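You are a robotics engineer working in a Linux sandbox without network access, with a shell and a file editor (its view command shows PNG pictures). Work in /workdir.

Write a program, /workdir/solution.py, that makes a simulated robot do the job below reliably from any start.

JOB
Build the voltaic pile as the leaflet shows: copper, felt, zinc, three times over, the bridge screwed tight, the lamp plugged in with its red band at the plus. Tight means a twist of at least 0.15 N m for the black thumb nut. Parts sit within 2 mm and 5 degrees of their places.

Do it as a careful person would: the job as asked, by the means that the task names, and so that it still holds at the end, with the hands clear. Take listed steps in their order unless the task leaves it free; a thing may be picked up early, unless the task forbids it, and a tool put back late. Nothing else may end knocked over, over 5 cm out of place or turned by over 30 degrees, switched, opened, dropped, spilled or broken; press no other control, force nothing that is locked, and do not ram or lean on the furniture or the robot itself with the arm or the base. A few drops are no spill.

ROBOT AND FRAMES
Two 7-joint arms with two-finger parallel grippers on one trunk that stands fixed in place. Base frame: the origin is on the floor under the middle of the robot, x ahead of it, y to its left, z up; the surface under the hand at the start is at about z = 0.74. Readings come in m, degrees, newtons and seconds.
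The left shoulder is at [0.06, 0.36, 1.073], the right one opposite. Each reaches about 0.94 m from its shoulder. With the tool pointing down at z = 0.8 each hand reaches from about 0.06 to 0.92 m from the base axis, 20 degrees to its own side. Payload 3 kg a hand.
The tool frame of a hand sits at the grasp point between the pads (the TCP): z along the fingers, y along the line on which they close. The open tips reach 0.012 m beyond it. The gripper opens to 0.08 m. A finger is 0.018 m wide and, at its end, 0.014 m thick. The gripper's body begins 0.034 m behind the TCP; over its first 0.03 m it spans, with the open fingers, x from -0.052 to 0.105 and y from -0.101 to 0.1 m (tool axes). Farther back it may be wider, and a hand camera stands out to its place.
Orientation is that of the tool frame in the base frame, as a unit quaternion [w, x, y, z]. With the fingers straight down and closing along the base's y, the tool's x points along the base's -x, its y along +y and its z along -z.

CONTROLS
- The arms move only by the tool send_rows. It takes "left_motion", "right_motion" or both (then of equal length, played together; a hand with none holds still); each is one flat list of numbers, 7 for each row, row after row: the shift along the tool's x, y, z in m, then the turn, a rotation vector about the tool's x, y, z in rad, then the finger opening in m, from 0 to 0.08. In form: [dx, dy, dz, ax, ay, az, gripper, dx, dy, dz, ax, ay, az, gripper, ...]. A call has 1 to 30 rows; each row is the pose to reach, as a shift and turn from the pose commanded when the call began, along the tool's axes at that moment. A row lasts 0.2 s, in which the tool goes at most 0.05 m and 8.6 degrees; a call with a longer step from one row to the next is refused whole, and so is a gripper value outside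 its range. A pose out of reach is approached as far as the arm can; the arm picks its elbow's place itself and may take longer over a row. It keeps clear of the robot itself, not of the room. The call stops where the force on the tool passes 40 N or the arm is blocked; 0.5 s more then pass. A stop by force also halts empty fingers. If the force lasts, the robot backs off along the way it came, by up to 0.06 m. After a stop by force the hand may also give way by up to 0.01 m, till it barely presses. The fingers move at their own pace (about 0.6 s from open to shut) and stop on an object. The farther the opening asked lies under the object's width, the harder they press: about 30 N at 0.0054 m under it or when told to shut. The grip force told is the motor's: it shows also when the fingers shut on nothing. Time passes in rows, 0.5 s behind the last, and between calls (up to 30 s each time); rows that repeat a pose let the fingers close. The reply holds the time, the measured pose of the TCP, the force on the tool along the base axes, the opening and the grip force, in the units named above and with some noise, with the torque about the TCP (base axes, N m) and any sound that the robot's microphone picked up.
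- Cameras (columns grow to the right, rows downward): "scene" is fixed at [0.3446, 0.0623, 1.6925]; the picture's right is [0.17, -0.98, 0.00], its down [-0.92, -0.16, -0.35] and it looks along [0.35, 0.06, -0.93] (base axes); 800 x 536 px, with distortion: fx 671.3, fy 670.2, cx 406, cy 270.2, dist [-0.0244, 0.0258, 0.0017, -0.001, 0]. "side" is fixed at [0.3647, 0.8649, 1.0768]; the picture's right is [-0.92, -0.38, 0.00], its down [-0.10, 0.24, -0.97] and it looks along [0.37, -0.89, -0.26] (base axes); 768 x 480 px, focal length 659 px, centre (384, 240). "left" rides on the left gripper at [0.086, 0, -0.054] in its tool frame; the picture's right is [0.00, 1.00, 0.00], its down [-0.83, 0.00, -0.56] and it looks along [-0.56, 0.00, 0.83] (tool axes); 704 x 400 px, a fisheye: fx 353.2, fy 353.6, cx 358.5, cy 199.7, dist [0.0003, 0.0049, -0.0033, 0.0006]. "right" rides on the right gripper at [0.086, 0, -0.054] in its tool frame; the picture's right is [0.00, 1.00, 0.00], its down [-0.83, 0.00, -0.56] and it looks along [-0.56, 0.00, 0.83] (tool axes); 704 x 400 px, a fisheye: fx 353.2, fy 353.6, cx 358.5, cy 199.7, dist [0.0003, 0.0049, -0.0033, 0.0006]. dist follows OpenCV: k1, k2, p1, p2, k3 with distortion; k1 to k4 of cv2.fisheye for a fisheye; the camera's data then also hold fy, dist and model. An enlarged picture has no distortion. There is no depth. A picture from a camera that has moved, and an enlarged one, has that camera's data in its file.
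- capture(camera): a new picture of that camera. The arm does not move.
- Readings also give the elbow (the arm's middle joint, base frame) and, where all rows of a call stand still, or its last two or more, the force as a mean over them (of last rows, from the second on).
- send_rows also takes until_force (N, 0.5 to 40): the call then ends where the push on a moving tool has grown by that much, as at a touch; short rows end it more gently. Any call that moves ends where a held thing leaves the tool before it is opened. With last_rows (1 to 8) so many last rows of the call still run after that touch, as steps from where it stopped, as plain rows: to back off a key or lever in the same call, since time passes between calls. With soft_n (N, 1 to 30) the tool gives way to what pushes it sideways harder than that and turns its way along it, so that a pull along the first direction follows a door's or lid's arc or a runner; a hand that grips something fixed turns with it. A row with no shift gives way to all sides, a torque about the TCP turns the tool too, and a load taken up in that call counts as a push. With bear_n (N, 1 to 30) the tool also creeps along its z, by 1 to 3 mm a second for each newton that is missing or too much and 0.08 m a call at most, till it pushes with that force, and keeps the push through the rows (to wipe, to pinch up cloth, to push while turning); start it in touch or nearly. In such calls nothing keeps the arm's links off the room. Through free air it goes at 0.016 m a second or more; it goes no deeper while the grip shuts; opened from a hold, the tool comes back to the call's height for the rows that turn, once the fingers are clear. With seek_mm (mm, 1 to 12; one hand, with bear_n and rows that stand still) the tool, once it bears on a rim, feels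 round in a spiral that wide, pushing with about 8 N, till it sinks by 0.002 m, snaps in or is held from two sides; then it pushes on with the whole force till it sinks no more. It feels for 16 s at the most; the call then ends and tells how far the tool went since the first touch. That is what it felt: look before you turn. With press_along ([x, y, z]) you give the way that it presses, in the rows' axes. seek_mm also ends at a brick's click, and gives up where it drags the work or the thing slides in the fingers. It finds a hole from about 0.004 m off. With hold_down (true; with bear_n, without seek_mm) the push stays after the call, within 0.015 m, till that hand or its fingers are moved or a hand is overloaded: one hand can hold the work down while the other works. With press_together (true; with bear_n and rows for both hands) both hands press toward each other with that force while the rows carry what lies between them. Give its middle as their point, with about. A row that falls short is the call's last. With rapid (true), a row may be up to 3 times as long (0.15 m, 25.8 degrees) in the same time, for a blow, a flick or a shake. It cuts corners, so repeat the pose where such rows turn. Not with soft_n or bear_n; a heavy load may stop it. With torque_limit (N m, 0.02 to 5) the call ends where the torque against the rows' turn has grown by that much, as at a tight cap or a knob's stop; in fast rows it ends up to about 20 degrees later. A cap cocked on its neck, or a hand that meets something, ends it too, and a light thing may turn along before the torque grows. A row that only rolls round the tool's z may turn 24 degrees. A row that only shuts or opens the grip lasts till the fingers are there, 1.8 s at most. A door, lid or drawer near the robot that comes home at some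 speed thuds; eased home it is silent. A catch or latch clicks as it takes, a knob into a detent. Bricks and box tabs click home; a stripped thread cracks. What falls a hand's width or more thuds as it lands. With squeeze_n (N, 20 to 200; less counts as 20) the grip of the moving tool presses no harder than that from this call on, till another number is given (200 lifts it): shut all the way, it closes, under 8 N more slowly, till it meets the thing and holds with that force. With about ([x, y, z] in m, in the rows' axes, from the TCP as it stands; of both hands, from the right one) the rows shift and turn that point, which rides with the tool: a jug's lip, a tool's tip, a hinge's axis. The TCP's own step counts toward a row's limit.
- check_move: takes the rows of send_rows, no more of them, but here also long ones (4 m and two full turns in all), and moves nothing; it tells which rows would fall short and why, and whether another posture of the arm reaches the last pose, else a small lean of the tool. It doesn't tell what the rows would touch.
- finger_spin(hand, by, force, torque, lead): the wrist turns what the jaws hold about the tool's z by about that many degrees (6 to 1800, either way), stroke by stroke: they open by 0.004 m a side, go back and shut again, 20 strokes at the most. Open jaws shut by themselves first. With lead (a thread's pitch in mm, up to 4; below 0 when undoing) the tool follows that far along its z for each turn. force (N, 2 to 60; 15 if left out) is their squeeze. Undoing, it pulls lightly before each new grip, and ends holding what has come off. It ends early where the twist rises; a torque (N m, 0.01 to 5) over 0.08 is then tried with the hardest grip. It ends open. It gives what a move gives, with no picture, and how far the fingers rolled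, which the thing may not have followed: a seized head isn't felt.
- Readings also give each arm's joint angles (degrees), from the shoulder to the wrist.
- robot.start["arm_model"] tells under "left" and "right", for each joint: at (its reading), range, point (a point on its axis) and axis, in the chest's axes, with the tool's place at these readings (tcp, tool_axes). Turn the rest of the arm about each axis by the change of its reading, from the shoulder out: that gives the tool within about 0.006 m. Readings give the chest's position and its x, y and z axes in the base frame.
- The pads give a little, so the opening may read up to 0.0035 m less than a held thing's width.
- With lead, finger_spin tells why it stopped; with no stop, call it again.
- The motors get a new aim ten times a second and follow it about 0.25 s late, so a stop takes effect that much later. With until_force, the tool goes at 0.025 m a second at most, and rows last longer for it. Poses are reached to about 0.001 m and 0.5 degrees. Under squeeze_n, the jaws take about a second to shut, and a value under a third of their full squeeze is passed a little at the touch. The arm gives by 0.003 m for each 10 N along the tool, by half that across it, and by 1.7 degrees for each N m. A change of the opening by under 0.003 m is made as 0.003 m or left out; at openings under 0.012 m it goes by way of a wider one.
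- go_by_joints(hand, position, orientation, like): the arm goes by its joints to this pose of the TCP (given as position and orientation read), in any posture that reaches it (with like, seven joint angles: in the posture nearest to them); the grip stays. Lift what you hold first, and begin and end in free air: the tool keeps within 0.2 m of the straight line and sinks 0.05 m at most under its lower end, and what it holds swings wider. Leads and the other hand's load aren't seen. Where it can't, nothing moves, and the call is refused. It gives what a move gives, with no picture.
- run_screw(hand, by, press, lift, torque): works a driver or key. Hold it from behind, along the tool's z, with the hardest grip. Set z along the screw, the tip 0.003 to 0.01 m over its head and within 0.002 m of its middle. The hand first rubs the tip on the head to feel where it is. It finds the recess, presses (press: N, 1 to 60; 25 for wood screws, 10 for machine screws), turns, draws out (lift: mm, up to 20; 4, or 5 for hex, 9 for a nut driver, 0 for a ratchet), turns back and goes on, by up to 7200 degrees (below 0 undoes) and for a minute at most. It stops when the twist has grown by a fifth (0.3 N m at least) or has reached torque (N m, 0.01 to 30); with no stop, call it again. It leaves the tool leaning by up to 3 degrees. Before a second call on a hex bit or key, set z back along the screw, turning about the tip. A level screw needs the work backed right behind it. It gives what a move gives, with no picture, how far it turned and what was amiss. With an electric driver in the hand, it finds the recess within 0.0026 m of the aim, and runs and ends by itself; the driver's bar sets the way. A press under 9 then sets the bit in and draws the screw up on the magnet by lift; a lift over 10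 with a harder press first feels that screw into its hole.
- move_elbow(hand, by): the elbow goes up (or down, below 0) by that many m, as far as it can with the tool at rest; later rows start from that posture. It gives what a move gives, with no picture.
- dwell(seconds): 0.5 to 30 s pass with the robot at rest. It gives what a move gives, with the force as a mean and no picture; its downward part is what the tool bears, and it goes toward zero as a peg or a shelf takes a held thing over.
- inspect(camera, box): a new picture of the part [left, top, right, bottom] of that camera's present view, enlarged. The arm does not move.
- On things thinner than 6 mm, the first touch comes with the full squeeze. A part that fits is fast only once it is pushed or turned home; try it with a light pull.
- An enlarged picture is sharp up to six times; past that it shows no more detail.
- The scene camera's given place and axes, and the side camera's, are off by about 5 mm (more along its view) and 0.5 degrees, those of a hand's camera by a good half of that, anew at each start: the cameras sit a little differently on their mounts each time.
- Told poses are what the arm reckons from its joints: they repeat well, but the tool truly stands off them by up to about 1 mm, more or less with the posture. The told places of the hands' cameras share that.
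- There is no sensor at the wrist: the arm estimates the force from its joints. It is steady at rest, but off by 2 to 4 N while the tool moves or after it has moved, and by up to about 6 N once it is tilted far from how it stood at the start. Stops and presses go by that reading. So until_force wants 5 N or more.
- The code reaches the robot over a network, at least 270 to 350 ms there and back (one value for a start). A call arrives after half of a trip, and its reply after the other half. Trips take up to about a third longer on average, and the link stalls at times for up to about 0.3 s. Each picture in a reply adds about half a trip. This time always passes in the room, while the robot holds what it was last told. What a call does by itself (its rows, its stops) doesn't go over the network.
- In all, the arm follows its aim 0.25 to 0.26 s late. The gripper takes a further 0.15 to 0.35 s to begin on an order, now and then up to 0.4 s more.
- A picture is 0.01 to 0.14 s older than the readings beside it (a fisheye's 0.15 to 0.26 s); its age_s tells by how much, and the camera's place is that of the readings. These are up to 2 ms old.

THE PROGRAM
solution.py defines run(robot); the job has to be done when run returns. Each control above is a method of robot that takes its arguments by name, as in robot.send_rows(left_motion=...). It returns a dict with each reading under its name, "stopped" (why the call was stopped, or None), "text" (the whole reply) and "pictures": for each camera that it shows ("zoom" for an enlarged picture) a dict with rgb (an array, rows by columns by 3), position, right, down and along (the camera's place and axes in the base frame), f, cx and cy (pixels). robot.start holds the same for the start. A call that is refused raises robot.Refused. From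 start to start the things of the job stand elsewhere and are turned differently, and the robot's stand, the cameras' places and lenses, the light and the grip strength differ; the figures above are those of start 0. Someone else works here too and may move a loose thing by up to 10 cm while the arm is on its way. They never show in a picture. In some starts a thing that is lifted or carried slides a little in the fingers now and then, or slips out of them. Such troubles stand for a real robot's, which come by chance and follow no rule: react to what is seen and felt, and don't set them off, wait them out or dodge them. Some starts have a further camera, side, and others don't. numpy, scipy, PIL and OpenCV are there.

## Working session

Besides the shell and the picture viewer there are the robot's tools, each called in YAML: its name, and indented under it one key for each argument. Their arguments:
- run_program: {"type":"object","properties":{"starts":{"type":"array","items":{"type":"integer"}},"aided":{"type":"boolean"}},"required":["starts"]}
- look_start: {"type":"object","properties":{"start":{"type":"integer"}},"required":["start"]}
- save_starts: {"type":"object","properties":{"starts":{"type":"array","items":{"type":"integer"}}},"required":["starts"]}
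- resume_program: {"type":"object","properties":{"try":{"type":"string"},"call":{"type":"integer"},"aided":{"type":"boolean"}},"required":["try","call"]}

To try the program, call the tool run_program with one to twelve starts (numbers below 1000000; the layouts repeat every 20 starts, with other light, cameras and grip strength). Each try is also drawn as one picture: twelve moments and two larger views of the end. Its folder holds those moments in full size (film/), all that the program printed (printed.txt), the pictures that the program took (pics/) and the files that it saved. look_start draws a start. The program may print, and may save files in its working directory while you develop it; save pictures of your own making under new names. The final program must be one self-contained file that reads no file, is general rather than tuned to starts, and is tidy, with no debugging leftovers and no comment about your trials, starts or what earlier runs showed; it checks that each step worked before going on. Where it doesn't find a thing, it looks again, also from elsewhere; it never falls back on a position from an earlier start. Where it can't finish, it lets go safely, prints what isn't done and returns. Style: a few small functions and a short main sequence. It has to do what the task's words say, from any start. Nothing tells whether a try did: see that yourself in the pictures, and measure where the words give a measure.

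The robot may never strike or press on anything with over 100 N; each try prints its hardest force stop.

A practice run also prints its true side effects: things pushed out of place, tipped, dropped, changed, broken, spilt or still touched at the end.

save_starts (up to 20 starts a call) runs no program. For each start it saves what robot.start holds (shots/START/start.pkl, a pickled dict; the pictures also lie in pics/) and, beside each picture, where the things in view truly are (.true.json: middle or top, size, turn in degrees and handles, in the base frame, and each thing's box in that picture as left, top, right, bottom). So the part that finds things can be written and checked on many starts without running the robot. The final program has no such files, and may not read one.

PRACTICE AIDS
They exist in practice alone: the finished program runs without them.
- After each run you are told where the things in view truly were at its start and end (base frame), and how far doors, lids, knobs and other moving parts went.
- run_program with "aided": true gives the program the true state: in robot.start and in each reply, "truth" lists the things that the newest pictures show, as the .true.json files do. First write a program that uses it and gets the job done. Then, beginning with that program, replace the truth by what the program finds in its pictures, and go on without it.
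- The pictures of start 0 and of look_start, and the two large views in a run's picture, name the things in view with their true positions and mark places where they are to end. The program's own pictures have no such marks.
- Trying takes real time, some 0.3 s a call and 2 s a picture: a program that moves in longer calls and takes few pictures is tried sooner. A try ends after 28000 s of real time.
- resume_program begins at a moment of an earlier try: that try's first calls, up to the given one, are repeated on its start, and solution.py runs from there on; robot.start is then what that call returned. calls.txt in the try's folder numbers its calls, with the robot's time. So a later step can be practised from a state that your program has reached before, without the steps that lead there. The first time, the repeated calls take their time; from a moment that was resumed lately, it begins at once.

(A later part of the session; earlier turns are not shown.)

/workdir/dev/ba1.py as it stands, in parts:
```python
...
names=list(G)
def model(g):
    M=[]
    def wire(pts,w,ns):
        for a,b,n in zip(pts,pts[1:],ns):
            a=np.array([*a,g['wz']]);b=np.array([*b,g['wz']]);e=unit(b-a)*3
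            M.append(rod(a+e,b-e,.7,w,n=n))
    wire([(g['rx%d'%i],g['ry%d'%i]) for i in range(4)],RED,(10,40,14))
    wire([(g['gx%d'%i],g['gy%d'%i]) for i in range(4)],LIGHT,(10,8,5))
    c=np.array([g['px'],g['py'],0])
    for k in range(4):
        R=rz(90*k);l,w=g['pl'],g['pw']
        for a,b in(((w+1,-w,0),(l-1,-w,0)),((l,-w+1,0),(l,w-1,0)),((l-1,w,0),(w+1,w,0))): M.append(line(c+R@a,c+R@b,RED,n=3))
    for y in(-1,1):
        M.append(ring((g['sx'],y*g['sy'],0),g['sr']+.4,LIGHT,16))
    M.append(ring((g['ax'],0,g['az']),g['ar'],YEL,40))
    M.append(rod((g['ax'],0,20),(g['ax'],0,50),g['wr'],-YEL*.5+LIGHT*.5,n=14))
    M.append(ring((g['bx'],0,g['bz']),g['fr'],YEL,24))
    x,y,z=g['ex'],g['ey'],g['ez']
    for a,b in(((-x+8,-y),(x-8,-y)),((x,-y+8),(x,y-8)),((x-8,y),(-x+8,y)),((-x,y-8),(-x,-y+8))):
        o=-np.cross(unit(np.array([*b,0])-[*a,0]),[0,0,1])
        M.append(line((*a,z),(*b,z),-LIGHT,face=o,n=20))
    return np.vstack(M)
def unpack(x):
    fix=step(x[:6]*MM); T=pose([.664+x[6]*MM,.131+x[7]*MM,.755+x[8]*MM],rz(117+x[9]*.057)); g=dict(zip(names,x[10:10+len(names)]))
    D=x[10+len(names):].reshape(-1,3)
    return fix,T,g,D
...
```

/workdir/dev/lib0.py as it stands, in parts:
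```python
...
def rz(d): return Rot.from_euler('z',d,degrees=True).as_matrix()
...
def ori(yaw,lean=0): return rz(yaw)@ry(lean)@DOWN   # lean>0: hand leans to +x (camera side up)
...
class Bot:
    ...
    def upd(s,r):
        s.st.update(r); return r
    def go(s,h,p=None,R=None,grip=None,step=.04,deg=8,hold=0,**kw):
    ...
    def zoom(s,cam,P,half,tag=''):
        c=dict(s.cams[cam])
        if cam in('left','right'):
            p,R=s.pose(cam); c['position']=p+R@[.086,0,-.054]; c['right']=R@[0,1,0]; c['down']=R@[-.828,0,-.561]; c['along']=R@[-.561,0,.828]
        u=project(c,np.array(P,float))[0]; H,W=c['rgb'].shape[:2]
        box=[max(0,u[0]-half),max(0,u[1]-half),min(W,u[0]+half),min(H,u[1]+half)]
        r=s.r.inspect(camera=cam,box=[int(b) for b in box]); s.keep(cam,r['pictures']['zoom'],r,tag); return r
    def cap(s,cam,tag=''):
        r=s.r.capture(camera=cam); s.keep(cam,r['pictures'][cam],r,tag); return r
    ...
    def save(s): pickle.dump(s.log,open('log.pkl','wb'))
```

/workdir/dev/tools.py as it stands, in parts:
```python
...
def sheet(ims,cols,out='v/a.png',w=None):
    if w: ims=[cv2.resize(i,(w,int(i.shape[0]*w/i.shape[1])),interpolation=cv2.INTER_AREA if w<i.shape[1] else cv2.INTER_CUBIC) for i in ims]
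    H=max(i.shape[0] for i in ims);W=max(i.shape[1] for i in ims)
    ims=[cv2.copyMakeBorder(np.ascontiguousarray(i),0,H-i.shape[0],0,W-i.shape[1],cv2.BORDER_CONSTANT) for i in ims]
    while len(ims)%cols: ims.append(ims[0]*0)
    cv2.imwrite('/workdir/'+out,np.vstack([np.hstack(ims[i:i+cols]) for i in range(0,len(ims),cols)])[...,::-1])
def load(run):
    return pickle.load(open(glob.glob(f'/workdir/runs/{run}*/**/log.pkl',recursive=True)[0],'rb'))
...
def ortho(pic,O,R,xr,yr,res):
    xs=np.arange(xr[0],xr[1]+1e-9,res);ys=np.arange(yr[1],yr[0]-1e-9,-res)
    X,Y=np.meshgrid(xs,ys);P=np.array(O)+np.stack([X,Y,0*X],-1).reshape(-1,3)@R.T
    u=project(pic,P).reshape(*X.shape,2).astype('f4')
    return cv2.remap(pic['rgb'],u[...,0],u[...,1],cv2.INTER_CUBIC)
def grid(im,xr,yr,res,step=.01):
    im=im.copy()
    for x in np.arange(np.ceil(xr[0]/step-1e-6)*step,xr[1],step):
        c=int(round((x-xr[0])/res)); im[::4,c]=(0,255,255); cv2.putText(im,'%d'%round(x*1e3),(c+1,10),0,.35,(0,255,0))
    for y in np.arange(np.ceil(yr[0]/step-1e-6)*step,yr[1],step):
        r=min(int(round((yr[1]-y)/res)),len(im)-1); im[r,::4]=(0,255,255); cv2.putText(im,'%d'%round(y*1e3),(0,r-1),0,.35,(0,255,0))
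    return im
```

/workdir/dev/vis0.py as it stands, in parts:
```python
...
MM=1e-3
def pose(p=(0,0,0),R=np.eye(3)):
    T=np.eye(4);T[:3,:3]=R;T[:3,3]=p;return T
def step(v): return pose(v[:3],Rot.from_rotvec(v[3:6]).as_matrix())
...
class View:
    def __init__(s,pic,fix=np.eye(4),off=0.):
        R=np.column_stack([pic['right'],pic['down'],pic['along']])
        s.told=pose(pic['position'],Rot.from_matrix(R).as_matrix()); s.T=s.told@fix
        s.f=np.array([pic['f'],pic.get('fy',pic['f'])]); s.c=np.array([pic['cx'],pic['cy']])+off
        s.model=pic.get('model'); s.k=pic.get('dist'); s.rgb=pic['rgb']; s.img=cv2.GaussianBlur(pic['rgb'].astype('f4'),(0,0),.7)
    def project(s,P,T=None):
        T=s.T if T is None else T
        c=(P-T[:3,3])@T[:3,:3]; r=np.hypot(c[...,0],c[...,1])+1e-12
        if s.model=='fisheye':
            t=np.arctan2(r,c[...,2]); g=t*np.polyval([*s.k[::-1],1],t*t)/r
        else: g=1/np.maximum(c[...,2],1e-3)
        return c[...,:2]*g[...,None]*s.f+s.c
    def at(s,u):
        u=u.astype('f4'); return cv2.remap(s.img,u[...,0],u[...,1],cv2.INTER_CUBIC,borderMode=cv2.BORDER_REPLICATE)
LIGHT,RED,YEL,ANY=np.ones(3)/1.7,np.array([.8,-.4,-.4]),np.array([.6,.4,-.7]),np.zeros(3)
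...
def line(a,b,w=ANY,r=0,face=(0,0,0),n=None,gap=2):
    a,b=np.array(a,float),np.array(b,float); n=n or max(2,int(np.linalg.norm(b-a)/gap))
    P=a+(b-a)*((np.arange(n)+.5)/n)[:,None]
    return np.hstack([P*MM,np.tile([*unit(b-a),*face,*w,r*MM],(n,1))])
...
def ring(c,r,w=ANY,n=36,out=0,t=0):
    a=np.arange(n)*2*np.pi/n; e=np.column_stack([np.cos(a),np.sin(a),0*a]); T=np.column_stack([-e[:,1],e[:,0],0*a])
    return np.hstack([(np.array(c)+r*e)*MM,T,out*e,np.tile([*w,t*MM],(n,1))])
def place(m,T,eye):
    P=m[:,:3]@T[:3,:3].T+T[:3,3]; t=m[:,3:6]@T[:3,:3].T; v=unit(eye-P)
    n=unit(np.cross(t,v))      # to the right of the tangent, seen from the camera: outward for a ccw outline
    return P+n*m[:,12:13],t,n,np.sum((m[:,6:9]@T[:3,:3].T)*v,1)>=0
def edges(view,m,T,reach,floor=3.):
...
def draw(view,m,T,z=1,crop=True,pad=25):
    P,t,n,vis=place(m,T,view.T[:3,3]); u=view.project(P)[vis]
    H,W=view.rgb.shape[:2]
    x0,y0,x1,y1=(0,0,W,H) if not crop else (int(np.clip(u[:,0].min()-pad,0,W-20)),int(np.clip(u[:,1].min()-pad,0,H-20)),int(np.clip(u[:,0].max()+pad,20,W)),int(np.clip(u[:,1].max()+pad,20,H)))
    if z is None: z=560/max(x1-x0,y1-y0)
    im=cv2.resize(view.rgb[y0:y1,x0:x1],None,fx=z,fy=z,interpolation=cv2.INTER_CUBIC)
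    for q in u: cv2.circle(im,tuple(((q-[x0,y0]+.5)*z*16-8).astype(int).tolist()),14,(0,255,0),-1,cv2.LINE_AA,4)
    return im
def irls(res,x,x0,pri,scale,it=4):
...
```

View /workdir/v/a.png

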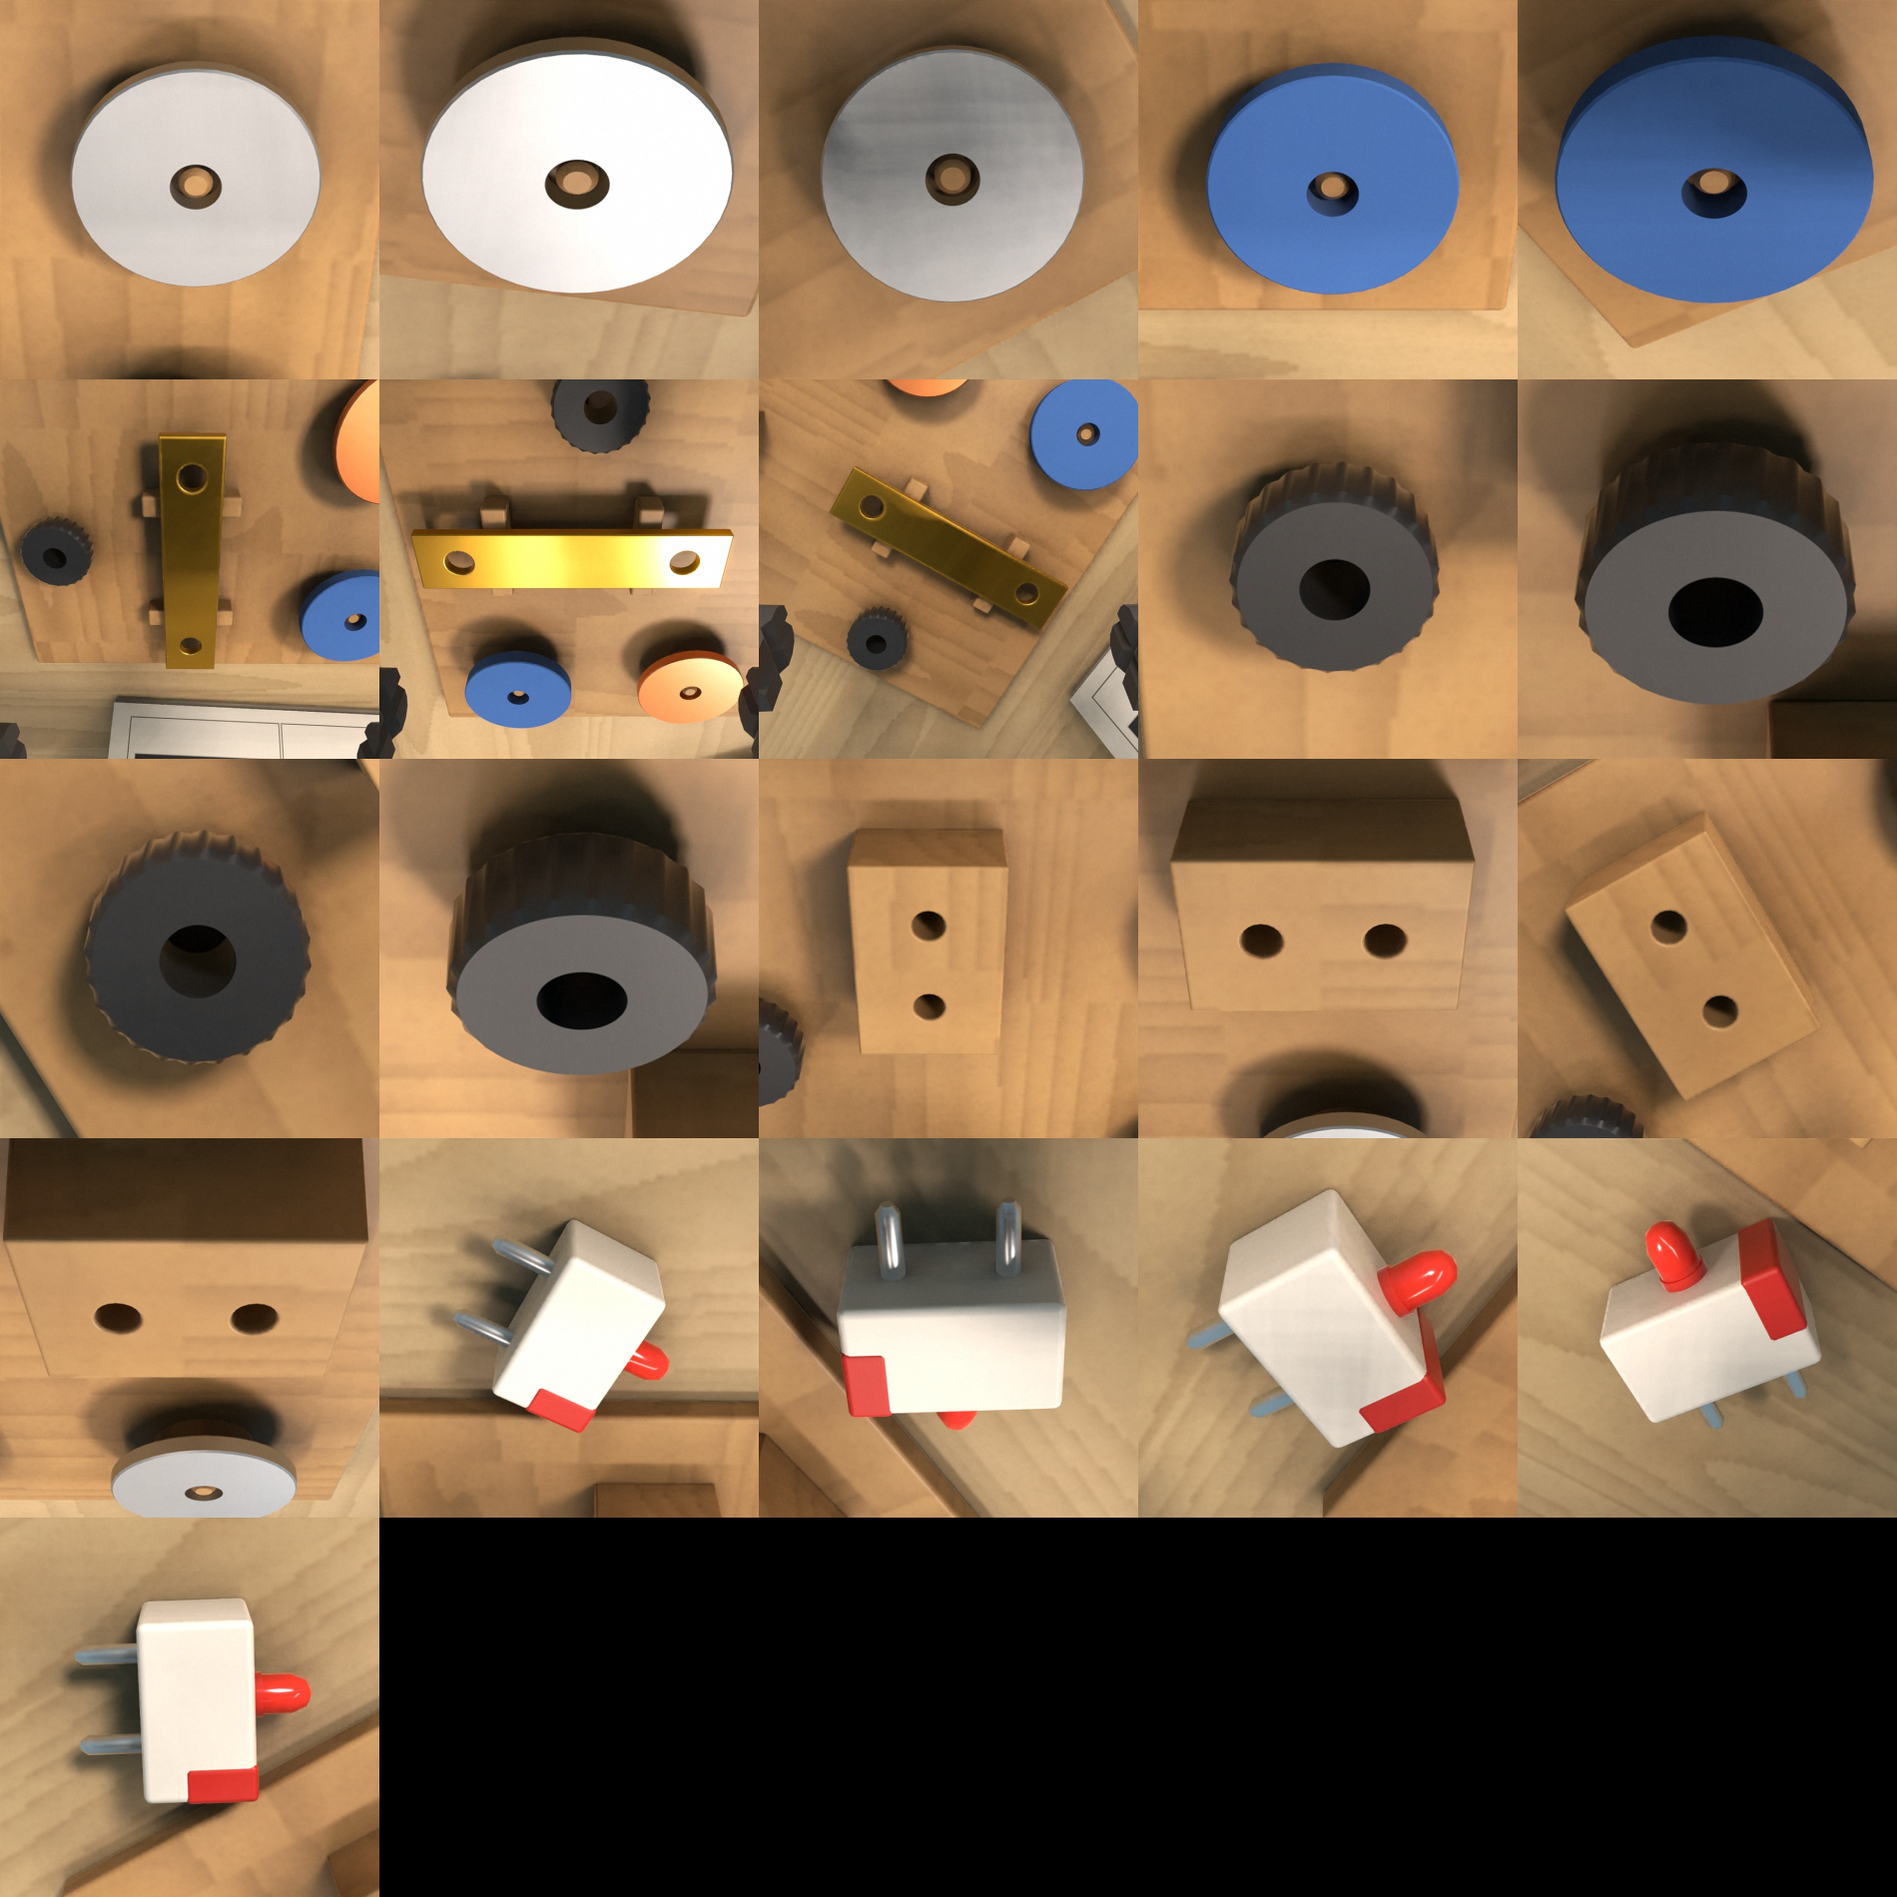

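```bash
cd /workdir/dev; cat > ba2.py <<'E'
from tools import *
from vis0 import *
np.set_printoptions(suppress=True,precision=2)
src=open('ba1.py').read()
exec(src[src.index('def model'):src.index('def unpack')])
fixL,TL,g,D=pickle.load(open('ba1.pkl','rb'))
L=load('004'); m=model(g)
for off in(-.5,.5,0):
  V=[View(l['pic'],off=off) for l in L[:6]]+[View(l['pic'],off=off) for l in []]
  x0=np.zeros(10+3*len(V));x=x0.copy();pri=np.r_[np.ones(3)/3,np.ones(3)/6,np.ones(4)/20,np.ones(3*len(V))/.15]
  def unpack(x): return step(x[:6]*MM),pose([.664+x[6]*MM,.131+x[7]*MM,.76+x[8]*MM],rz(117+x[9]*.057)),x[10:].reshape(-1,3)
  for reach in(5,4,3,2,1,.7):
    fix,T,D=unpack(x);E=[]
    for v,d in zip(V,D): v.T=pose(d*MM)@v.told@fix; E.append(edges(v,m,T,reach))
    def res(x):
        fix,T,D=unpack(x); r=[]
        for v,d,(ok,q,nn,sc,vis) in zip(V,D,E):
            C=pose(d*MM)@v.told@fix
            r.append(np.sum((v.project(place(m[ok],T,C[:3,3])[0],C)-q[ok])*nn[ok],1))
        return np.concatenate(r)
    x,r,sd=irls(res,x,x0,pri,max(.4,reach*.6),6)
  print(off,np.median(abs(r)),x[:10],np.abs(x[10:]).mean())
print(x[10:].reshape(-1,3))
fix,T,D=unpack(x); pickle.dump(fix,open('fixR.pkl','wb'))
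def fixed(pic,C):
    p=dict(pic);p['position']=C[:3,3];p['right'],p['down'],p['along']=C[:3,:3].T;return p
ims=[]
xr,yr,res=(-.06,.025),(-.058,-.04),.00006
ims.append(grid(ortho(fixed(L[3]['pic'],V[3].T),T[:3,3],T[:3,:3],xr,yr,res),xr,yr,res,.005))
def o(i,c,yaw,hx,hy,res):
    xr,yr=(-hx,hx),(-hy,hy)
    return grid(ortho(fixed(L[i]['pic'],View(L[i]['pic'],fix).T),c,rz(yaw),xr,yr,res),xr,yr,res,.005)
ims.append(o(11,[.785,-.14,.761],0,.056,.02,.00008))
a=[o(26,[.599,-.166,.761],-30,.028,.028,.00012),o(20,[.665,-.14,.766],0,.028,.028,.00012),o(26,[.599,-.166,.7505],-30,.028,.028,.00012)]
ims.append(np.hstack(a))
W=max(i.shape[1] for i in ims)
cv2.imwrite('../v/a.png',np.vstack([cv2.copyMakeBorder(i,0,0,0,W-i.shape[1],0) for i in ims])[...,::-1])
E
python3 ba2.py
```

```text
-0.5 0.18317801817476376 [-1.42  1.38  4.57  0.11  6.37 -2.01  0.25  0.42  0.48  4.45] 0.08306677340758334
0.5 0.184297086130607 [-1.15  1.47  4.57 -1.26  6.88 -0.99  0.25  0.43  0.36  3.25] 0.1086485620361471
0 0.18284062237927315 [-1.29  1.43  4.57 -0.57  6.63 -1.49  0.25  0.42  0.43  3.84] 0.09429754011924138
[[-0.11  0.08 -0.  ]
 [ 0.09 -0.21 -0.11]
 [-0.05  0.09  0.01]
 [-0.12 -0.08 -0.11]
 [ 0.09 -0.05  0.03]
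 [ 0.11  0.18  0.18]]
```

View /workdir/v/a.png

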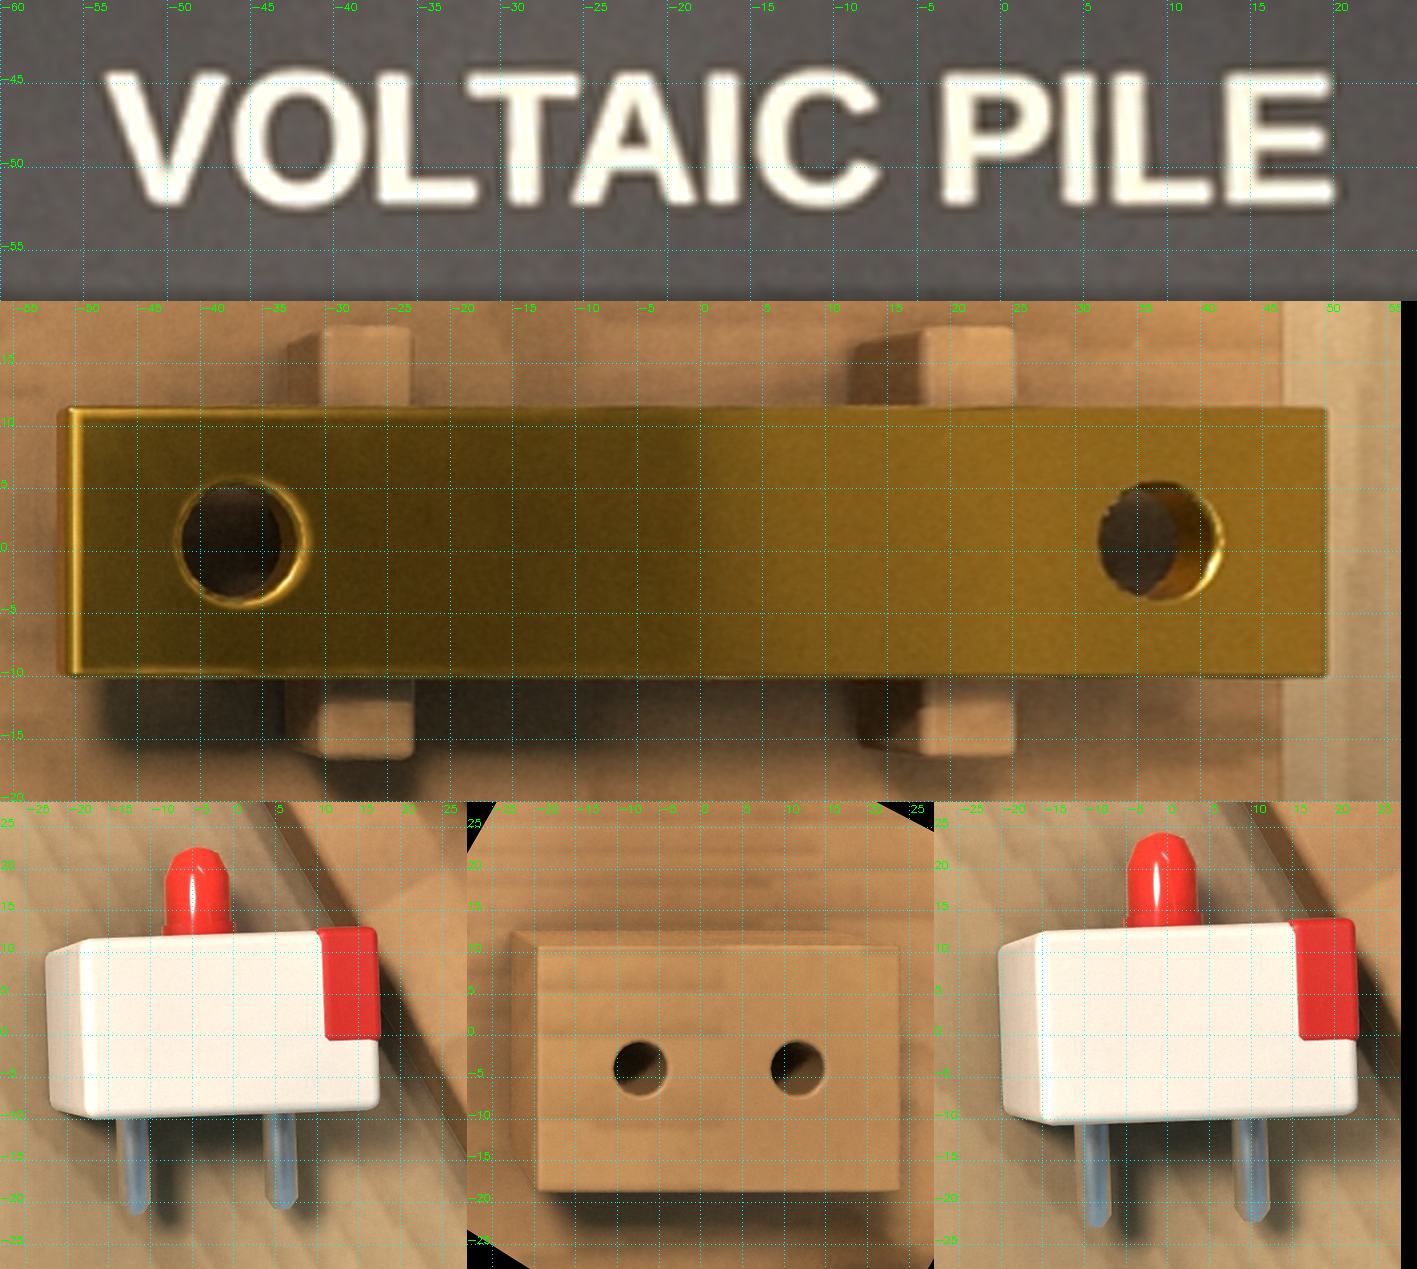

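```bash
cd /workdir; cat > dev/e3.py <<'E'
def run(robot):
    b=Bot(robot); h='right'
    b.go('left',[.45,.5,1.05])
    b.go(h,[.66,.1,.9],ori(20),hold=2)
    b.cap(h,'c')
    for half in(190,120,60,35): b.zoom(h,[.664-.04,.131+.06,.76],half,'z')
    b.go(h,[.62,-.05,.86],ori(20),hold=2)
    p0,R=b.pose(h); C=p0.copy(); 
    def mv(d,n=1,hold=0,t=''):
        nonlocal C
        d=np.array(d)*1e-3; C=C+d; e=R.T@d
        rows=[]
        for i in list(range(1,n+1))+[n]*hold: rows+=[*(e*i/n),0,0,0,.08]
        b.upd(robot.send_rows(right_motion=[float(v) for v in rows]))
        p,Q=b.pose(h); print(t,(d*1e3).round(1),((p-C)*1e3).round(1),np.degrees(Rot.from_matrix(Q@R.T).as_rotvec()).round(1),b.st['right_joint angles'])
        return (p-C)*1e3
    np.set_printoptions(suppress=True)
    mv([0,0,0]);mv([0,0,0])
    for k in range(3): mv([0,0,-5],2)
    mv([0,0,-5],10)
    for k in range(4): mv([.25,0,0])
    for k in range(4): mv([-.25,0,0])
    for k in range(4): mv([0,.25,0])
    for k in range(2): mv([0,-.5,0])
    for k in range(2): mv([0,0,-3],3)
    mv([0,0,20],3);mv([0,0,-10],3);mv([0,0,-10],3,5)
    b.save()
E
cat dev/lib0.py dev/e3.py > solution.py
```

```text
(no output)
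```

run_program:
  starts: [0]

```text
start 0: the program ran to its end; ended at 41 s after 33 calls; force stops 0; side effects: none; picture: runs/005_start0/film.png
truly, at the start (base frame, m): pile stand middle [0.664, 0.131, 0.78], turned 117.0 degrees; copper disc middle [0.812, 0.395, 0.759], turned -87.0 degrees; felt disc middle [0.669, 0.388, 0.76], turned -87.0 degrees; zinc disc middle [0.663, -0.072, 0.759], turned -90.0 degrees; copper disc middle [0.672, 0.312, 0.759], turned -87.0 degrees; felt disc middle [0.807, -0.072, 0.76], turned -90.0 degrees; zinc disc middle [0.744, 0.316, 0.759], turned -87.0 degrees; copper disc middle [0.735, -0.072, 0.759], turned -90.0 degrees; felt disc middle [0.816, 0.319, 0.76], turned -87.0 degrees; zinc disc middle [0.74, 0.392, 0.759], turned -87.0 degrees; brass bridge middle [0.785, -0.14, 0.759], turned 0.0 degrees; black thumb nut middle [0.778, -0.191, 0.755], turned 160.0 degrees; black thumb nut middle [0.695, -0.187, 0.755], turned -34.0 degrees; lamp plug middle [0.599, -0.166, 0.75], turned 176.0 degrees; fittings board middle [0.735, -0.125, 0.753], turned -90.0 degrees; disc board middle [0.742, 0.354, 0.75], turned -87.0 degrees
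truly, at the end (base frame, m): pile stand middle [0.664, 0.131, 0.78], turned 117.0 degrees; copper disc middle [0.812, 0.395, 0.759], turned -87.0 degrees; felt disc middle [0.669, 0.388, 0.76], turned -87.0 degrees; zinc disc middle [0.663, -0.072, 0.759], turned -90.0 degrees; copper disc middle [0.672, 0.312, 0.759], turned -87.0 degrees; felt disc middle [0.807, -0.072, 0.76], turned -90.0 degrees; zinc disc middle [0.744, 0.316, 0.759], turned -87.0 degrees; copper disc middle [0.735, -0.072, 0.759], turned -90.0 degrees; felt disc middle [0.816, 0.319, 0.76], turned -87.0 degrees; zinc disc middle [0.74, 0.392, 0.759], turned -87.0 degrees; brass bridge middle [0.785, -0.14, 0.759], turned 0.0 degrees; black thumb nut middle [0.778, -0.191, 0.755], turned 160.0 degrees; black thumb nut middle [0.695, -0.187, 0.755], turned -34.0 degrees; lamp plug middle [0.599, -0.166, 0.75], turned 176.0 degrees; fittings board middle [0.735, -0.125, 0.753], turned -90.0 degrees; voltaic pile leaflet middle [0.985, 0.023, 0.873], turned -94.0 degrees
 [0. 0. 0.] [ 0.1 -0.2  0. ] [0. 0. 0.] [20.5, 31.8, 9.1, 106.8, -7.2, 41.9, 13.7]
 [0. 0. 0.] [ 0.1 -0.2  0. ] [0. 0. 0.] [20.5, 31.8, 9.1, 106.8, -7.2, 41.9, 13.7]
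 [ 0.  0. -5.] [ 0.2 -0.1 -0.2] [0. 0. 0.] [20.5, 32.4, 9.0, 106.8, -7.3, 41.3, 13.7]
 [ 0.  0. -5.] [0.3 0.  0. ] [0. 0. 0.] [20.6, 33.0, 8.9, 106.7, -7.4, 40.9, 13.8]
 [ 0.  0. -5.] [ 0.3  0.  -0.4] [0. 0. 0.] [20.7, 33.5, 8.8, 106.7, -7.5, 40.4, 13.9]
 [ 0.  0. -5.] [ 0.3 -0.3  0. ] [0. 0. 0.] [20.7, 34.0, 8.7, 106.6, -7.6, 39.9, 14.0]
 [0.2 0.  0. ] [ 0.  -0.3  0.1] [0. 0. 0.] [20.7, 34.0, 8.7, 106.6, -7.6, 39.9, 14.0]
 [0.2 0.  0. ] [-0.2 -0.3  0.1] [0. 0. 0.] [20.7, 34.0, 8.7, 106.6, -7.6, 39.9, 14.0]
 [0.2 0.  0. ] [ 0.7  0.1 -0.2] [0. 0. 0.] [20.7, 34.2, 8.7, 106.4, -7.6, 40.0, 13.9]
 [0.2 0.  0. ] [ 0.4  0.1 -0.1] [0. 0. 0.] [20.7, 34.2, 8.7, 106.4, -7.6, 40.0, 13.9]
 [-0.2  0.   0. ] [ 0.7  0.1 -0.2] [0. 0. 0.] [20.7, 34.2, 8.7, 106.4, -7.6, 40.0, 13.9]
 [-0.2  0.   0. ] [ 0.9  0.1 -0.1] [0. 0. 0.] [20.7, 34.2, 8.7, 106.4, -7.6, 40.0, 13.9]
 [-0.2  0.   0. ] [ 0.7  0.1 -0.1] [ 0.  -0.1  0. ] [20.7, 34.1, 8.7, 106.5, -7.6, 39.9, 13.9]
 [-0.2  0.   0. ] [ 0.8 -0.1  0. ] [0. 0. 0.] [20.7, 34.1, 8.7, 106.5, -7.6, 39.9, 13.9]
 [0.  0.2 0. ] [ 0.8 -0.3  0. ] [0. 0. 0.] [20.7, 34.1, 8.7, 106.5, -7.6, 39.9, 13.9]
 [0.  0.2 0. ] [ 0.8 -0.6  0. ] [0. 0. 0.] [20.7, 34.1, 8.7, 106.5, -7.6, 39.9, 13.9]
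 [0.  0.2 0. ] [ 0.6  0.1 -0.1] [0. 0. 0.] [20.8, 34.1, 8.7, 106.4, -7.7, 40.0, 14.0]
 [0.  0.2 0. ] [ 0.6 -0.1 -0.1] [0. 0. 0.] [20.8, 34.1, 8.7, 106.4, -7.6, 39.9, 14.0]
 [ 0.  -0.5  0. ] [ 0.6 -0.6 -0.1] [0. 0. 0.] [20.7, 34.1, 8.7, 106.5, -7.6, 39.9, 13.9]
 [ 0.  -0.5  0. ] [ 0.6 -0.1  0. ] [0. 0. 0.] [20.7, 34.1, 8.7, 106.5, -7.6, 39.9, 13.9]
 [ 0.  0. -3.] [ 0.9 -0.2 -0.1] [0. 0. 0.] [20.8, 34.5, 8.6, 106.5, -7.7, 39.6, 14.0]
 [ 0.  0. -3.] [ 0.8 -0.2  0.2] [0. 0. 0.] [20.8, 34.7, 8.6, 106.4, -7.8, 39.4, 14.0]
 [ 0.  0. 20.] [ 0.7 -0.1 -0.2] [ 0.  -0.1  0. ] [20.6, 32.6, 8.9, 106.7, -7.3, 41.2, 13.7]
 [  0.   0. -10.] [ 0.8 -0.2 -0.6] [0. 0. 0.] [20.7, 33.7, 8.8, 106.6, -7.5, 40.3, 13.9]
 [  0.   0. -10.] [ 0.8 -0.1  0.3] [0. 0. 0.] [20.8, 34.7, 8.6, 106.4, -7.7, 39.4, 14.0]
```

```bash
cd /workdir/dev; cat > px.py <<'E'
from tools import *
from vis0 import *
np.set_printoptions(suppress=True,precision=3)
L=load('005')
V=[View(l['pic']) for l in L]
c=np.array([.664,.131,.76])+rz(117)@[.078,.02,0]
res=.0001
xs=np.arange(-.012,.012,res);ys=np.arange(-.018,.02,res)
X,Y=np.meshgrid(xs,ys);P=c+np.stack([X,Y,0*X],-1)@rz(117).T
def g(v):
    return cv2.GaussianBlur(v.at(v.project(P))[...,0],(0,0),6)
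ref=V[3]
for off,fo in((0,0),(-.5,0),(-.5,-.5),(.5,0)):
    V=[View(l['pic'],off=off if i else fo) for i,l in enumerate(L)]
    o=[]
    for v in V[:4]:
        w=np.eye(2,3,dtype='f4'); cv2.findTransformECC(g(V[3]),g(v),w,cv2.MOTION_TRANSLATION); o.append(w[:,2]*.1)
    print(off,fo,[v.f[0] for v in V],np.array(o).ravel())
E
python3 px.py
cat > ba3.py <<'E'
from tools import *
from vis0 import *
np.set_printoptions(suppress=True,precision=2)
fix=pickle.load(open('fixR.pkl','rb'));L=load('004');ims=[]
def ba(idx,c,yaw,G,model,show=2):
    V=[View(L[i]['pic']) for i in idx];names=list(G);k=4+len(G)
    x0=np.r_[np.zeros(4),list(G.values()),np.zeros(3*len(V))];x=x0.copy();pri=np.r_[np.ones(4)/10,np.ones(len(G))/1,np.ones(3*len(V))/.1]
    def unpack(x): return pose(np.array(c)+x[:3]*MM,rz(yaw+x[3])),dict(zip(names,x[4:k])),x[k:].reshape(-1,3)
    for reach in(2,1.5,1,.5,.3,.3):
        T,g,D=unpack(x);E=[];m=model(g)
        for v,d in zip(V,D): v.T=pose(d*MM)@v.told@fix; E.append(edges(v,m,T,reach,2))
        def res(x):
            T,g,D=unpack(x); r=[];m=model(g)
            for v,d,(ok,q,nn,sc,vis) in zip(V,D,E):
                C=pose(d*MM)@v.told@fix
                r.append(np.sum((v.project(place(m[ok],T,C[:3,3])[0],C)-q[ok])*nn[ok],1))
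            return np.concatenate(r)
        x,r,sd=irls(res,x,x0,pri,max(.6,reach*2),6)
    T,g,D=unpack(x);print(np.median(abs(r)).round(2),T[:3,3]*1e3,x[3].round(1),{k:round(float(v),2) for k,v in g.items()},np.abs(D).max().round(2))
    ims.extend(draw(v,model(g),T,z=None) for v in V[:show])
disc=lambda g:np.vstack([ring((0,0,0),g['R']),ring((0,0,0),g['r'],-LIGHT,24)])
ba([6,7,8],[.663,-.072,.761],0,dict(R=21,r=4.5),disc,1)
ba([9,10],[.807,-.072,.763],0,dict(R=21,r=4.5),disc,1)
ba([14,15,16,17],[.695,-.187,.762],0,dict(R=11.5,r=4),lambda g:np.vstack([ring((0,0,0),g['R']),ring((0,0,0),g['r'],-LIGHT,24)]),1)
def rect(x,y,z,w=ANY,n=12,e=1): return np.vstack([line((-x+e,-y,z),(x-e,-y,z),w,n=n),line((x,-y+e,z),(x,y-e,z),w,n=n),line((x-e,y,z),(-x+e,y,z),w,n=n),line((-x,y-e,z),(-x,-y+e,z),w,n=n)])
ba([11,12,13],[.785,-.1395,.761],0,dict(x=50.7,y=10.8,h=37,r=4.9),lambda g:np.vstack([rect(g['x'],g['y'],0,n=20)]+[ring((s*g['h'],0,0),g['r'],ANY,24) for s in(-1,1)]),1)
ba([18,19,20,21],[.666,-.144,.766],0,dict(x=22,y=14.8,h=9.5,r=3.2),lambda g:np.vstack([rect(g['x'],g['y'],0,n=20)]+[ring((s*g['h'],0,0),g['r'],-LIGHT,24) for s in(-1,1)]),1)
sheet(ims,5,w=360)
E
python3 ba3.py
```

```text
0 0 [np.float64(353.2), np.float64(258.1), np.float64(692.3), np.float64(1550.9), np.float64(2626.2)] [-0.191  0.239 -0.128  0.146  0.01   0.025  0.    -0.   ]
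-0.5 0 [np.float64(353.2), np.float64(258.1), np.float64(692.3), np.float64(1550.9), np.float64(2626.2)] [-0.265  0.311  0.232 -0.19   0.101 -0.063  0.    -0.   ]
-0.5 -0.5 [np.float64(353.2), np.float64(258.1), np.float64(692.3), np.float64(1550.9), np.float64(2626.2)] [ 0.095 -0.016  0.232 -0.19   0.101 -0.063  0.    -0.   ]
0.5 0 [np.float64(353.2), np.float64(258.1), np.float64(692.3), np.float64(1550.9), np.float64(2626.2)] [-0.116  0.153 -0.499  0.496 -0.078  0.111  0.    -0.   ]
0.1 [663.29 -71.24 760.84] -0.1 {'R': 21.52, 'r': 4.53} 0.1
0.31 [807.48 -71.2  762.62] -0.3 {'R': 21.92, 'r': 4.53} 0.21
0.17 [ 695.28 -186.24  762.39] 0.0 {'R': 11.98, 'r': 4.34} 0.27
0.25 [ 785.5  -139.27  760.48] -0.0 {'x': 50.64, 'y': 10.72, 'h': 36.89, 'r': 4.75} 0.46
0.32 [ 667.2  -144.    765.24] 0.0 {'x': 21.76, 'y': 14.82, 'h': 9.48, 'r': 3.3} 0.3
```

```bash
cd /workdir/dev; python3 - <<'E'
from tools import *
for l in load('004'): print(l['tag'],l['st']['right_position'],l['st']['right_joint angles'],l['st']['right_elbow'],l['st'].get("right joints allow a turn about the tool's z of"))
import json,glob,numpy as np
print('start  post(L,R) brass(L,R) socket(L,R) holder(L,R) farthest right part')
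for i in range(20):
    T={}
    for f in glob.glob(f'../shots/{i}/pics/*.true.json'):
        for t in json.load(open(f))['things']: T[(t['name'],tuple(t['centre']))]=t
    s=[t for t in T.values() if t['name']=='pile stand'][0]; b=[t for t in T.values() if t['name']=='brass bridge'][0]
    d=lambda p:'%.2f/%.2f'%tuple(np.hypot(p[0]-.06,p[1]-y) for y in(.36,-.36))
    c=np.array(s['centre']);R=rz(s['yaw'])
    print(i,*[d(c+R@[x,0,0]) for x in(-.062,.012,.078)],d(np.array(b['centre'])+rz(b['yaw'])@[-.119,-.0045,0]),max(min(np.hypot(t['centre'][0]-.06,t['centre'][1]-y) for y in(.36,-.36)) for t in T.values() if 'stand' not in t['name']).round(3))
E
```

```text
stand [0.6629, 0.1306, 0.9295] [34.8, 53.0, 7.5, 58.4, -6.5, 69.0, 41.7] [0.3009, -0.1791, 1.1981] [80.0, -260.0]
stand [0.6644, 0.1312, 0.93] [27.7, 54.9, 20.6, 57.4, -18.0, 70.3, -43.6] [0.315, -0.1941, 1.192] [170.0, -170.0]
stand [0.664, 0.1313, 0.9303] [22.2, 57.5, 31.5, 56.4, -27.4, 72.6, -120.8] [0.3249, -0.2048, 1.184] [250.0, -90.0]
stand [0.6628, 0.1301, 0.9181] [39.6, 72.0, 14.9, 25.6, -30.1, 92.3, -76.9] [0.2969, -0.1359, 1.0948] [200.0, -130.0]
stand [0.6644, 0.1309, 0.87] [47.2, 58.1, -14.0, 59.1, 13.3, 64.2, -11.5] [0.286, -0.146, 1.172] [140.0, -210.0]
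stand [0.6644, 0.1309, 0.87] [47.2, 58.1, -14.0, 59.1, 13.3, 64.2, -11.5] [0.286, -0.146, 1.172] [140.0, -210.0]
disc [0.6629, -0.0719, 0.8498] [47.3, 39.9, -24.5, 98.7, 21.5, 46.2, 12.2] [0.2618, -0.192, 1.2674] [120.0, -260.0]
disc [0.6624, -0.0723, 0.8092] [30.8, 41.3, -5.9, 98.8, 6.4, 40.4, -78.2] [0.2959, -0.2292, 1.2558] [220.0, -160.0]
disc [0.6627, -0.0719, 0.8211] [41.5, 54.3, -18.1, 73.1, 1.8, 75.9, -32.9] [0.303, -0.1792, 1.194] [170.0, -190.0]
felt [0.8072, -0.0716, 0.8501] [29.7, 70.4, -21.3, 40.6, 21.2, 71.6, 15.3] [0.356, -0.226, 1.106] [110.0, -230.0]
felt [0.8071, -0.0717, 0.8093] [25.9, 73.6, -12.2, 39.1, 12.6, 68.1, -42.3] [0.3609, -0.2329, 1.0848] [170.0, -170.0]
bridge [0.7846, -0.1399, 0.8498] [33.1, 56.3, -24.7, 68.9, 23.5, 59.7, 6.3] [0.3339, -0.2221, 1.1859] [120.0, -240.0]
bridge [0.785, -0.1399, 0.8206] [23.4, 56.7, -9.7, 68.6, 9.5, 55.6, -77.3] [0.349, -0.2499, 1.179] [210.0, -150.0]
bridge [0.7851, -0.14, 0.8391] [20.4, 63.6, -17.1, 54.2, 40.1, 76.6, 57.1] [0.367, -0.272, 1.1431] [60.0, -280.0]
nut [0.6951, -0.1873, 0.85] [34.3, 37.4, -21.0, 101.6, 18.1, 44.4, 4.0] [0.2859, -0.242, 1.2768] [130.0, -250.0]
nut [0.6945, -0.1868, 0.7997] [18.6, 40.7, -3.6, 101.4, 3.9, 38.0, -76.9] [0.3159, -0.2792, 1.2589] [220.0, -160.0]
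nut [0.6957, -0.1879, 0.8198] [25.0, 50.8, -19.1, 79.6, 31.5, 74.8, 25.1] [0.3381, -0.2599, 1.2121] [100.0, -270.0]
nut [0.6945, -0.1867, 0.8298] [3.8, 37.4, 8.4, 104.3, 32.5, 38.7, -105.2] [0.3151, -0.3311, 1.275] [240.0, -150.0]
holder [0.6651, -0.1397, 0.8503] [42.8, 36.2, -24.7, 105.0, 21.0, 43.5, 6.6] [0.2649, -0.218, 1.284] [130.0, -260.0]
holder [0.6643, -0.1402, 0.8101] [26.7, 37.7, -7.0, 105.6, 7.1, 36.9, -74.1] [0.2949, -0.253, 1.273] [220.0, -170.0]
holder [0.6653, -0.1407, 0.8203] [31.7, 47.6, -21.0, 86.3, 34.7, 71.4, 26.5] [0.318, -0.235, 1.2291] [100.0, -280.0]
holder [0.6649, -0.1397, 0.8494] [3.9, 34.4, 9.6, 108.4, 58.0, 44.7, -124.1] [0.3038, -0.3301, 1.288] [240.0, -150.0]
plug [0.5988, -0.166, 0.8499] [51.7, 27.8, -31.5, 121.5, 23.5, 36.8, 3.6] [0.224, -0.2221, 1.32] [140.0, -270.0]
plug [0.5989, -0.1661, 0.8098] [39.3, 30.4, -18.6, 121.2, 17.7, 31.2, -51.9] [0.2531, -0.236, 1.3061] [200.0, -210.0]
plug [0.599, -0.1662, 0.8103] [59.6, 37.0, -38.9, 119.4, 39.0, 36.9, 53.9] [0.2269, -0.1781, 1.2869] [80.0, -330.0]
plug [0.599, -0.1658, 0.8323] [90.5, 87.3, -84.6, 115.7, 90.2, 84.4, 118.7] [0.139, -0.0429, 1.08] [0.0, -320.0]
plug [0.5989, -0.166, 0.82] [72.2, 74.8, -75.8, 101.4, 79.5, 98.7, 4.4] [0.2309, -0.089, 1.1361] [110.0, -220.0]
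start  post(L,R) brass(L,R) socket(L,R) holder(L,R) farthest right part
0 0.69/0.77 0.64/0.78 0.59/0.80 0.79/0.64 0.801
1 0.49/0.70 0.57/0.72 0.63/0.74 0.72/0.55 0.706
2 0.70/0.75 0.72/0.69 0.74/0.65 0.86/0.56 0.728
3 0.67/0.69 0.66/0.75 0.66/0.81 0.80/0.59 0.746
4 0.53/0.77 0.60/0.81 0.67/0.86 0.68/0.57 0.725
5 0.60/0.61 0.67/0.65 0.73/0.69 0.86/0.56 0.727
6 0.62/0.66 0.62/0.73 0.63/0.79 0.79/0.58 0.737
7 0.78/0.70 0.79/0.77 0.81/0.83 0.90/0.62 0.769
8 0.57/0.71 0.65/0.75 0.71/0.79 0.71/0.55 0.708
9 0.77/0.87 0.70/0.85 0.64/0.83 0.76/0.66 0.82
10 0.72/0.82 0.65/0.81 0.59/0.80 0.76/0.66 0.82
11 0.74/0.75 0.68/0.68 0.63/0.62 0.79/0.52 0.674
12 0.72/0.76 0.67/0.69 0.63/0.62 0.86/0.62 0.775
13 0.67/0.72 0.62/0.65 0.59/0.58 0.83/0.58 0.733
14 0.64/0.79 0.58/0.74 0.52/0.69 0.75/0.53 0.689
15 0.71/0.74 0.65/0.67 0.60/0.62 0.83/0.58 0.731
16 0.64/0.71 0.58/0.64 0.54/0.58 0.75/0.53 0.689
17 0.62/0.70 0.55/0.67 0.48/0.64 0.76/0.54 0.699
18 0.65/0.63 0.71/0.70 0.76/0.76 0.83/0.57 0.721
19 0.58/0.70 0.64/0.76 0.70/0.81 0.75/0.52 0.673
```

save_starts:
  starts: [20,21,22,23,24,25,26,27,28,29,30,31,32,33,34,35,36,37,38,39]

```text
shots/20: start.pkl, pics/000_scene.true.json, pics/000_right.true.json, pics/000_left.true.json, pics/000_side.true.json
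shots/21: start.pkl, pics/000_scene.true.json, pics/000_right.true.json, pics/000_left.true.json, pics/000_side.true.json
shots/22: start.pkl, pics/000_scene.true.json, pics/000_right.true.json, pics/000_left.true.json, pics/000_side.true.json
shots/23: start.pkl, pics/000_scene.true.json, pics/000_right.true.json, pics/000_left.true.json, pics/000_side.true.json
shots/24: start.pkl, pics/000_scene.true.json, pics/000_right.true.json, pics/000_left.true.json, pics/000_side.true.json
shots/25: start.pkl, pics/000_scene.true.json, pics/000_right.true.json, pics/000_left.true.json, pics/000_side.true.json
shots/26: start.pkl, pics/000_scene.true.json, pics/000_right.true.json, pics/000_left.true.json, pics/000_side.true.json
shots/27: start.pkl, pics/000_scene.true.json, pics/000_right.true.json, pics/000_left.true.json, pics/000_side.true.json
shots/28: start.pkl, pics/000_scene.true.json, pics/000_right.true.json, pics/000_left.true.json, pics/000_side.true.json
shots/29: start.pkl, pics/000_scene.true.json, pics/000_right.true.json, pics/000_left.true.json, pics/000_side.true.json
shots/30: start.pkl, pics/000_scene.true.json, pics/000_right.true.json, pics/000_left.true.json, pics/000_side.true.json
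shots/31: start.pkl, pics/000_scene.true.json, pics/000_right.true.json, pics/000_left.true.json, pics/000_side.true.json
shots/32: start.pkl, pics/000_scene.true.json, pics/000_right.true.json, pics/000_left.true.json, pics/000_side.true.json
shots/33: start.pkl, pics/000_scene.true.json, pics/000_right.true.json, pics/000_left.true.json, pics/000_side.true.json
shots/34: start.pkl, pics/000_scene.true.json, pics/000_right.true.json, pics/000_left.true.json, pics/000_side.true.json
shots/35: start.pkl, pics/000_scene.true.json, pics/000_right.true.json, pics/000_left.true.json, pics/000_side.true.json
shots/36: start.pkl, pics/000_scene.true.json, pics/000_right.true.json, pics/000_left.true.json, pics/000_side.true.json
shots/37: start.pkl, pics/000_scene.true.json, pics/000_right.true.json, pics/000_left.true.json, pics/000_side.true.json
shots/38: start.pkl, pics/000_scene.true.json, pics/000_right.true.json, pics/000_left.true.json, pics/000_side.true.json
shots/39: start.pkl, pics/000_scene.true.json, pics/000_right.true.json, pics/000_left.true.json, pics/000_side.true.json
```

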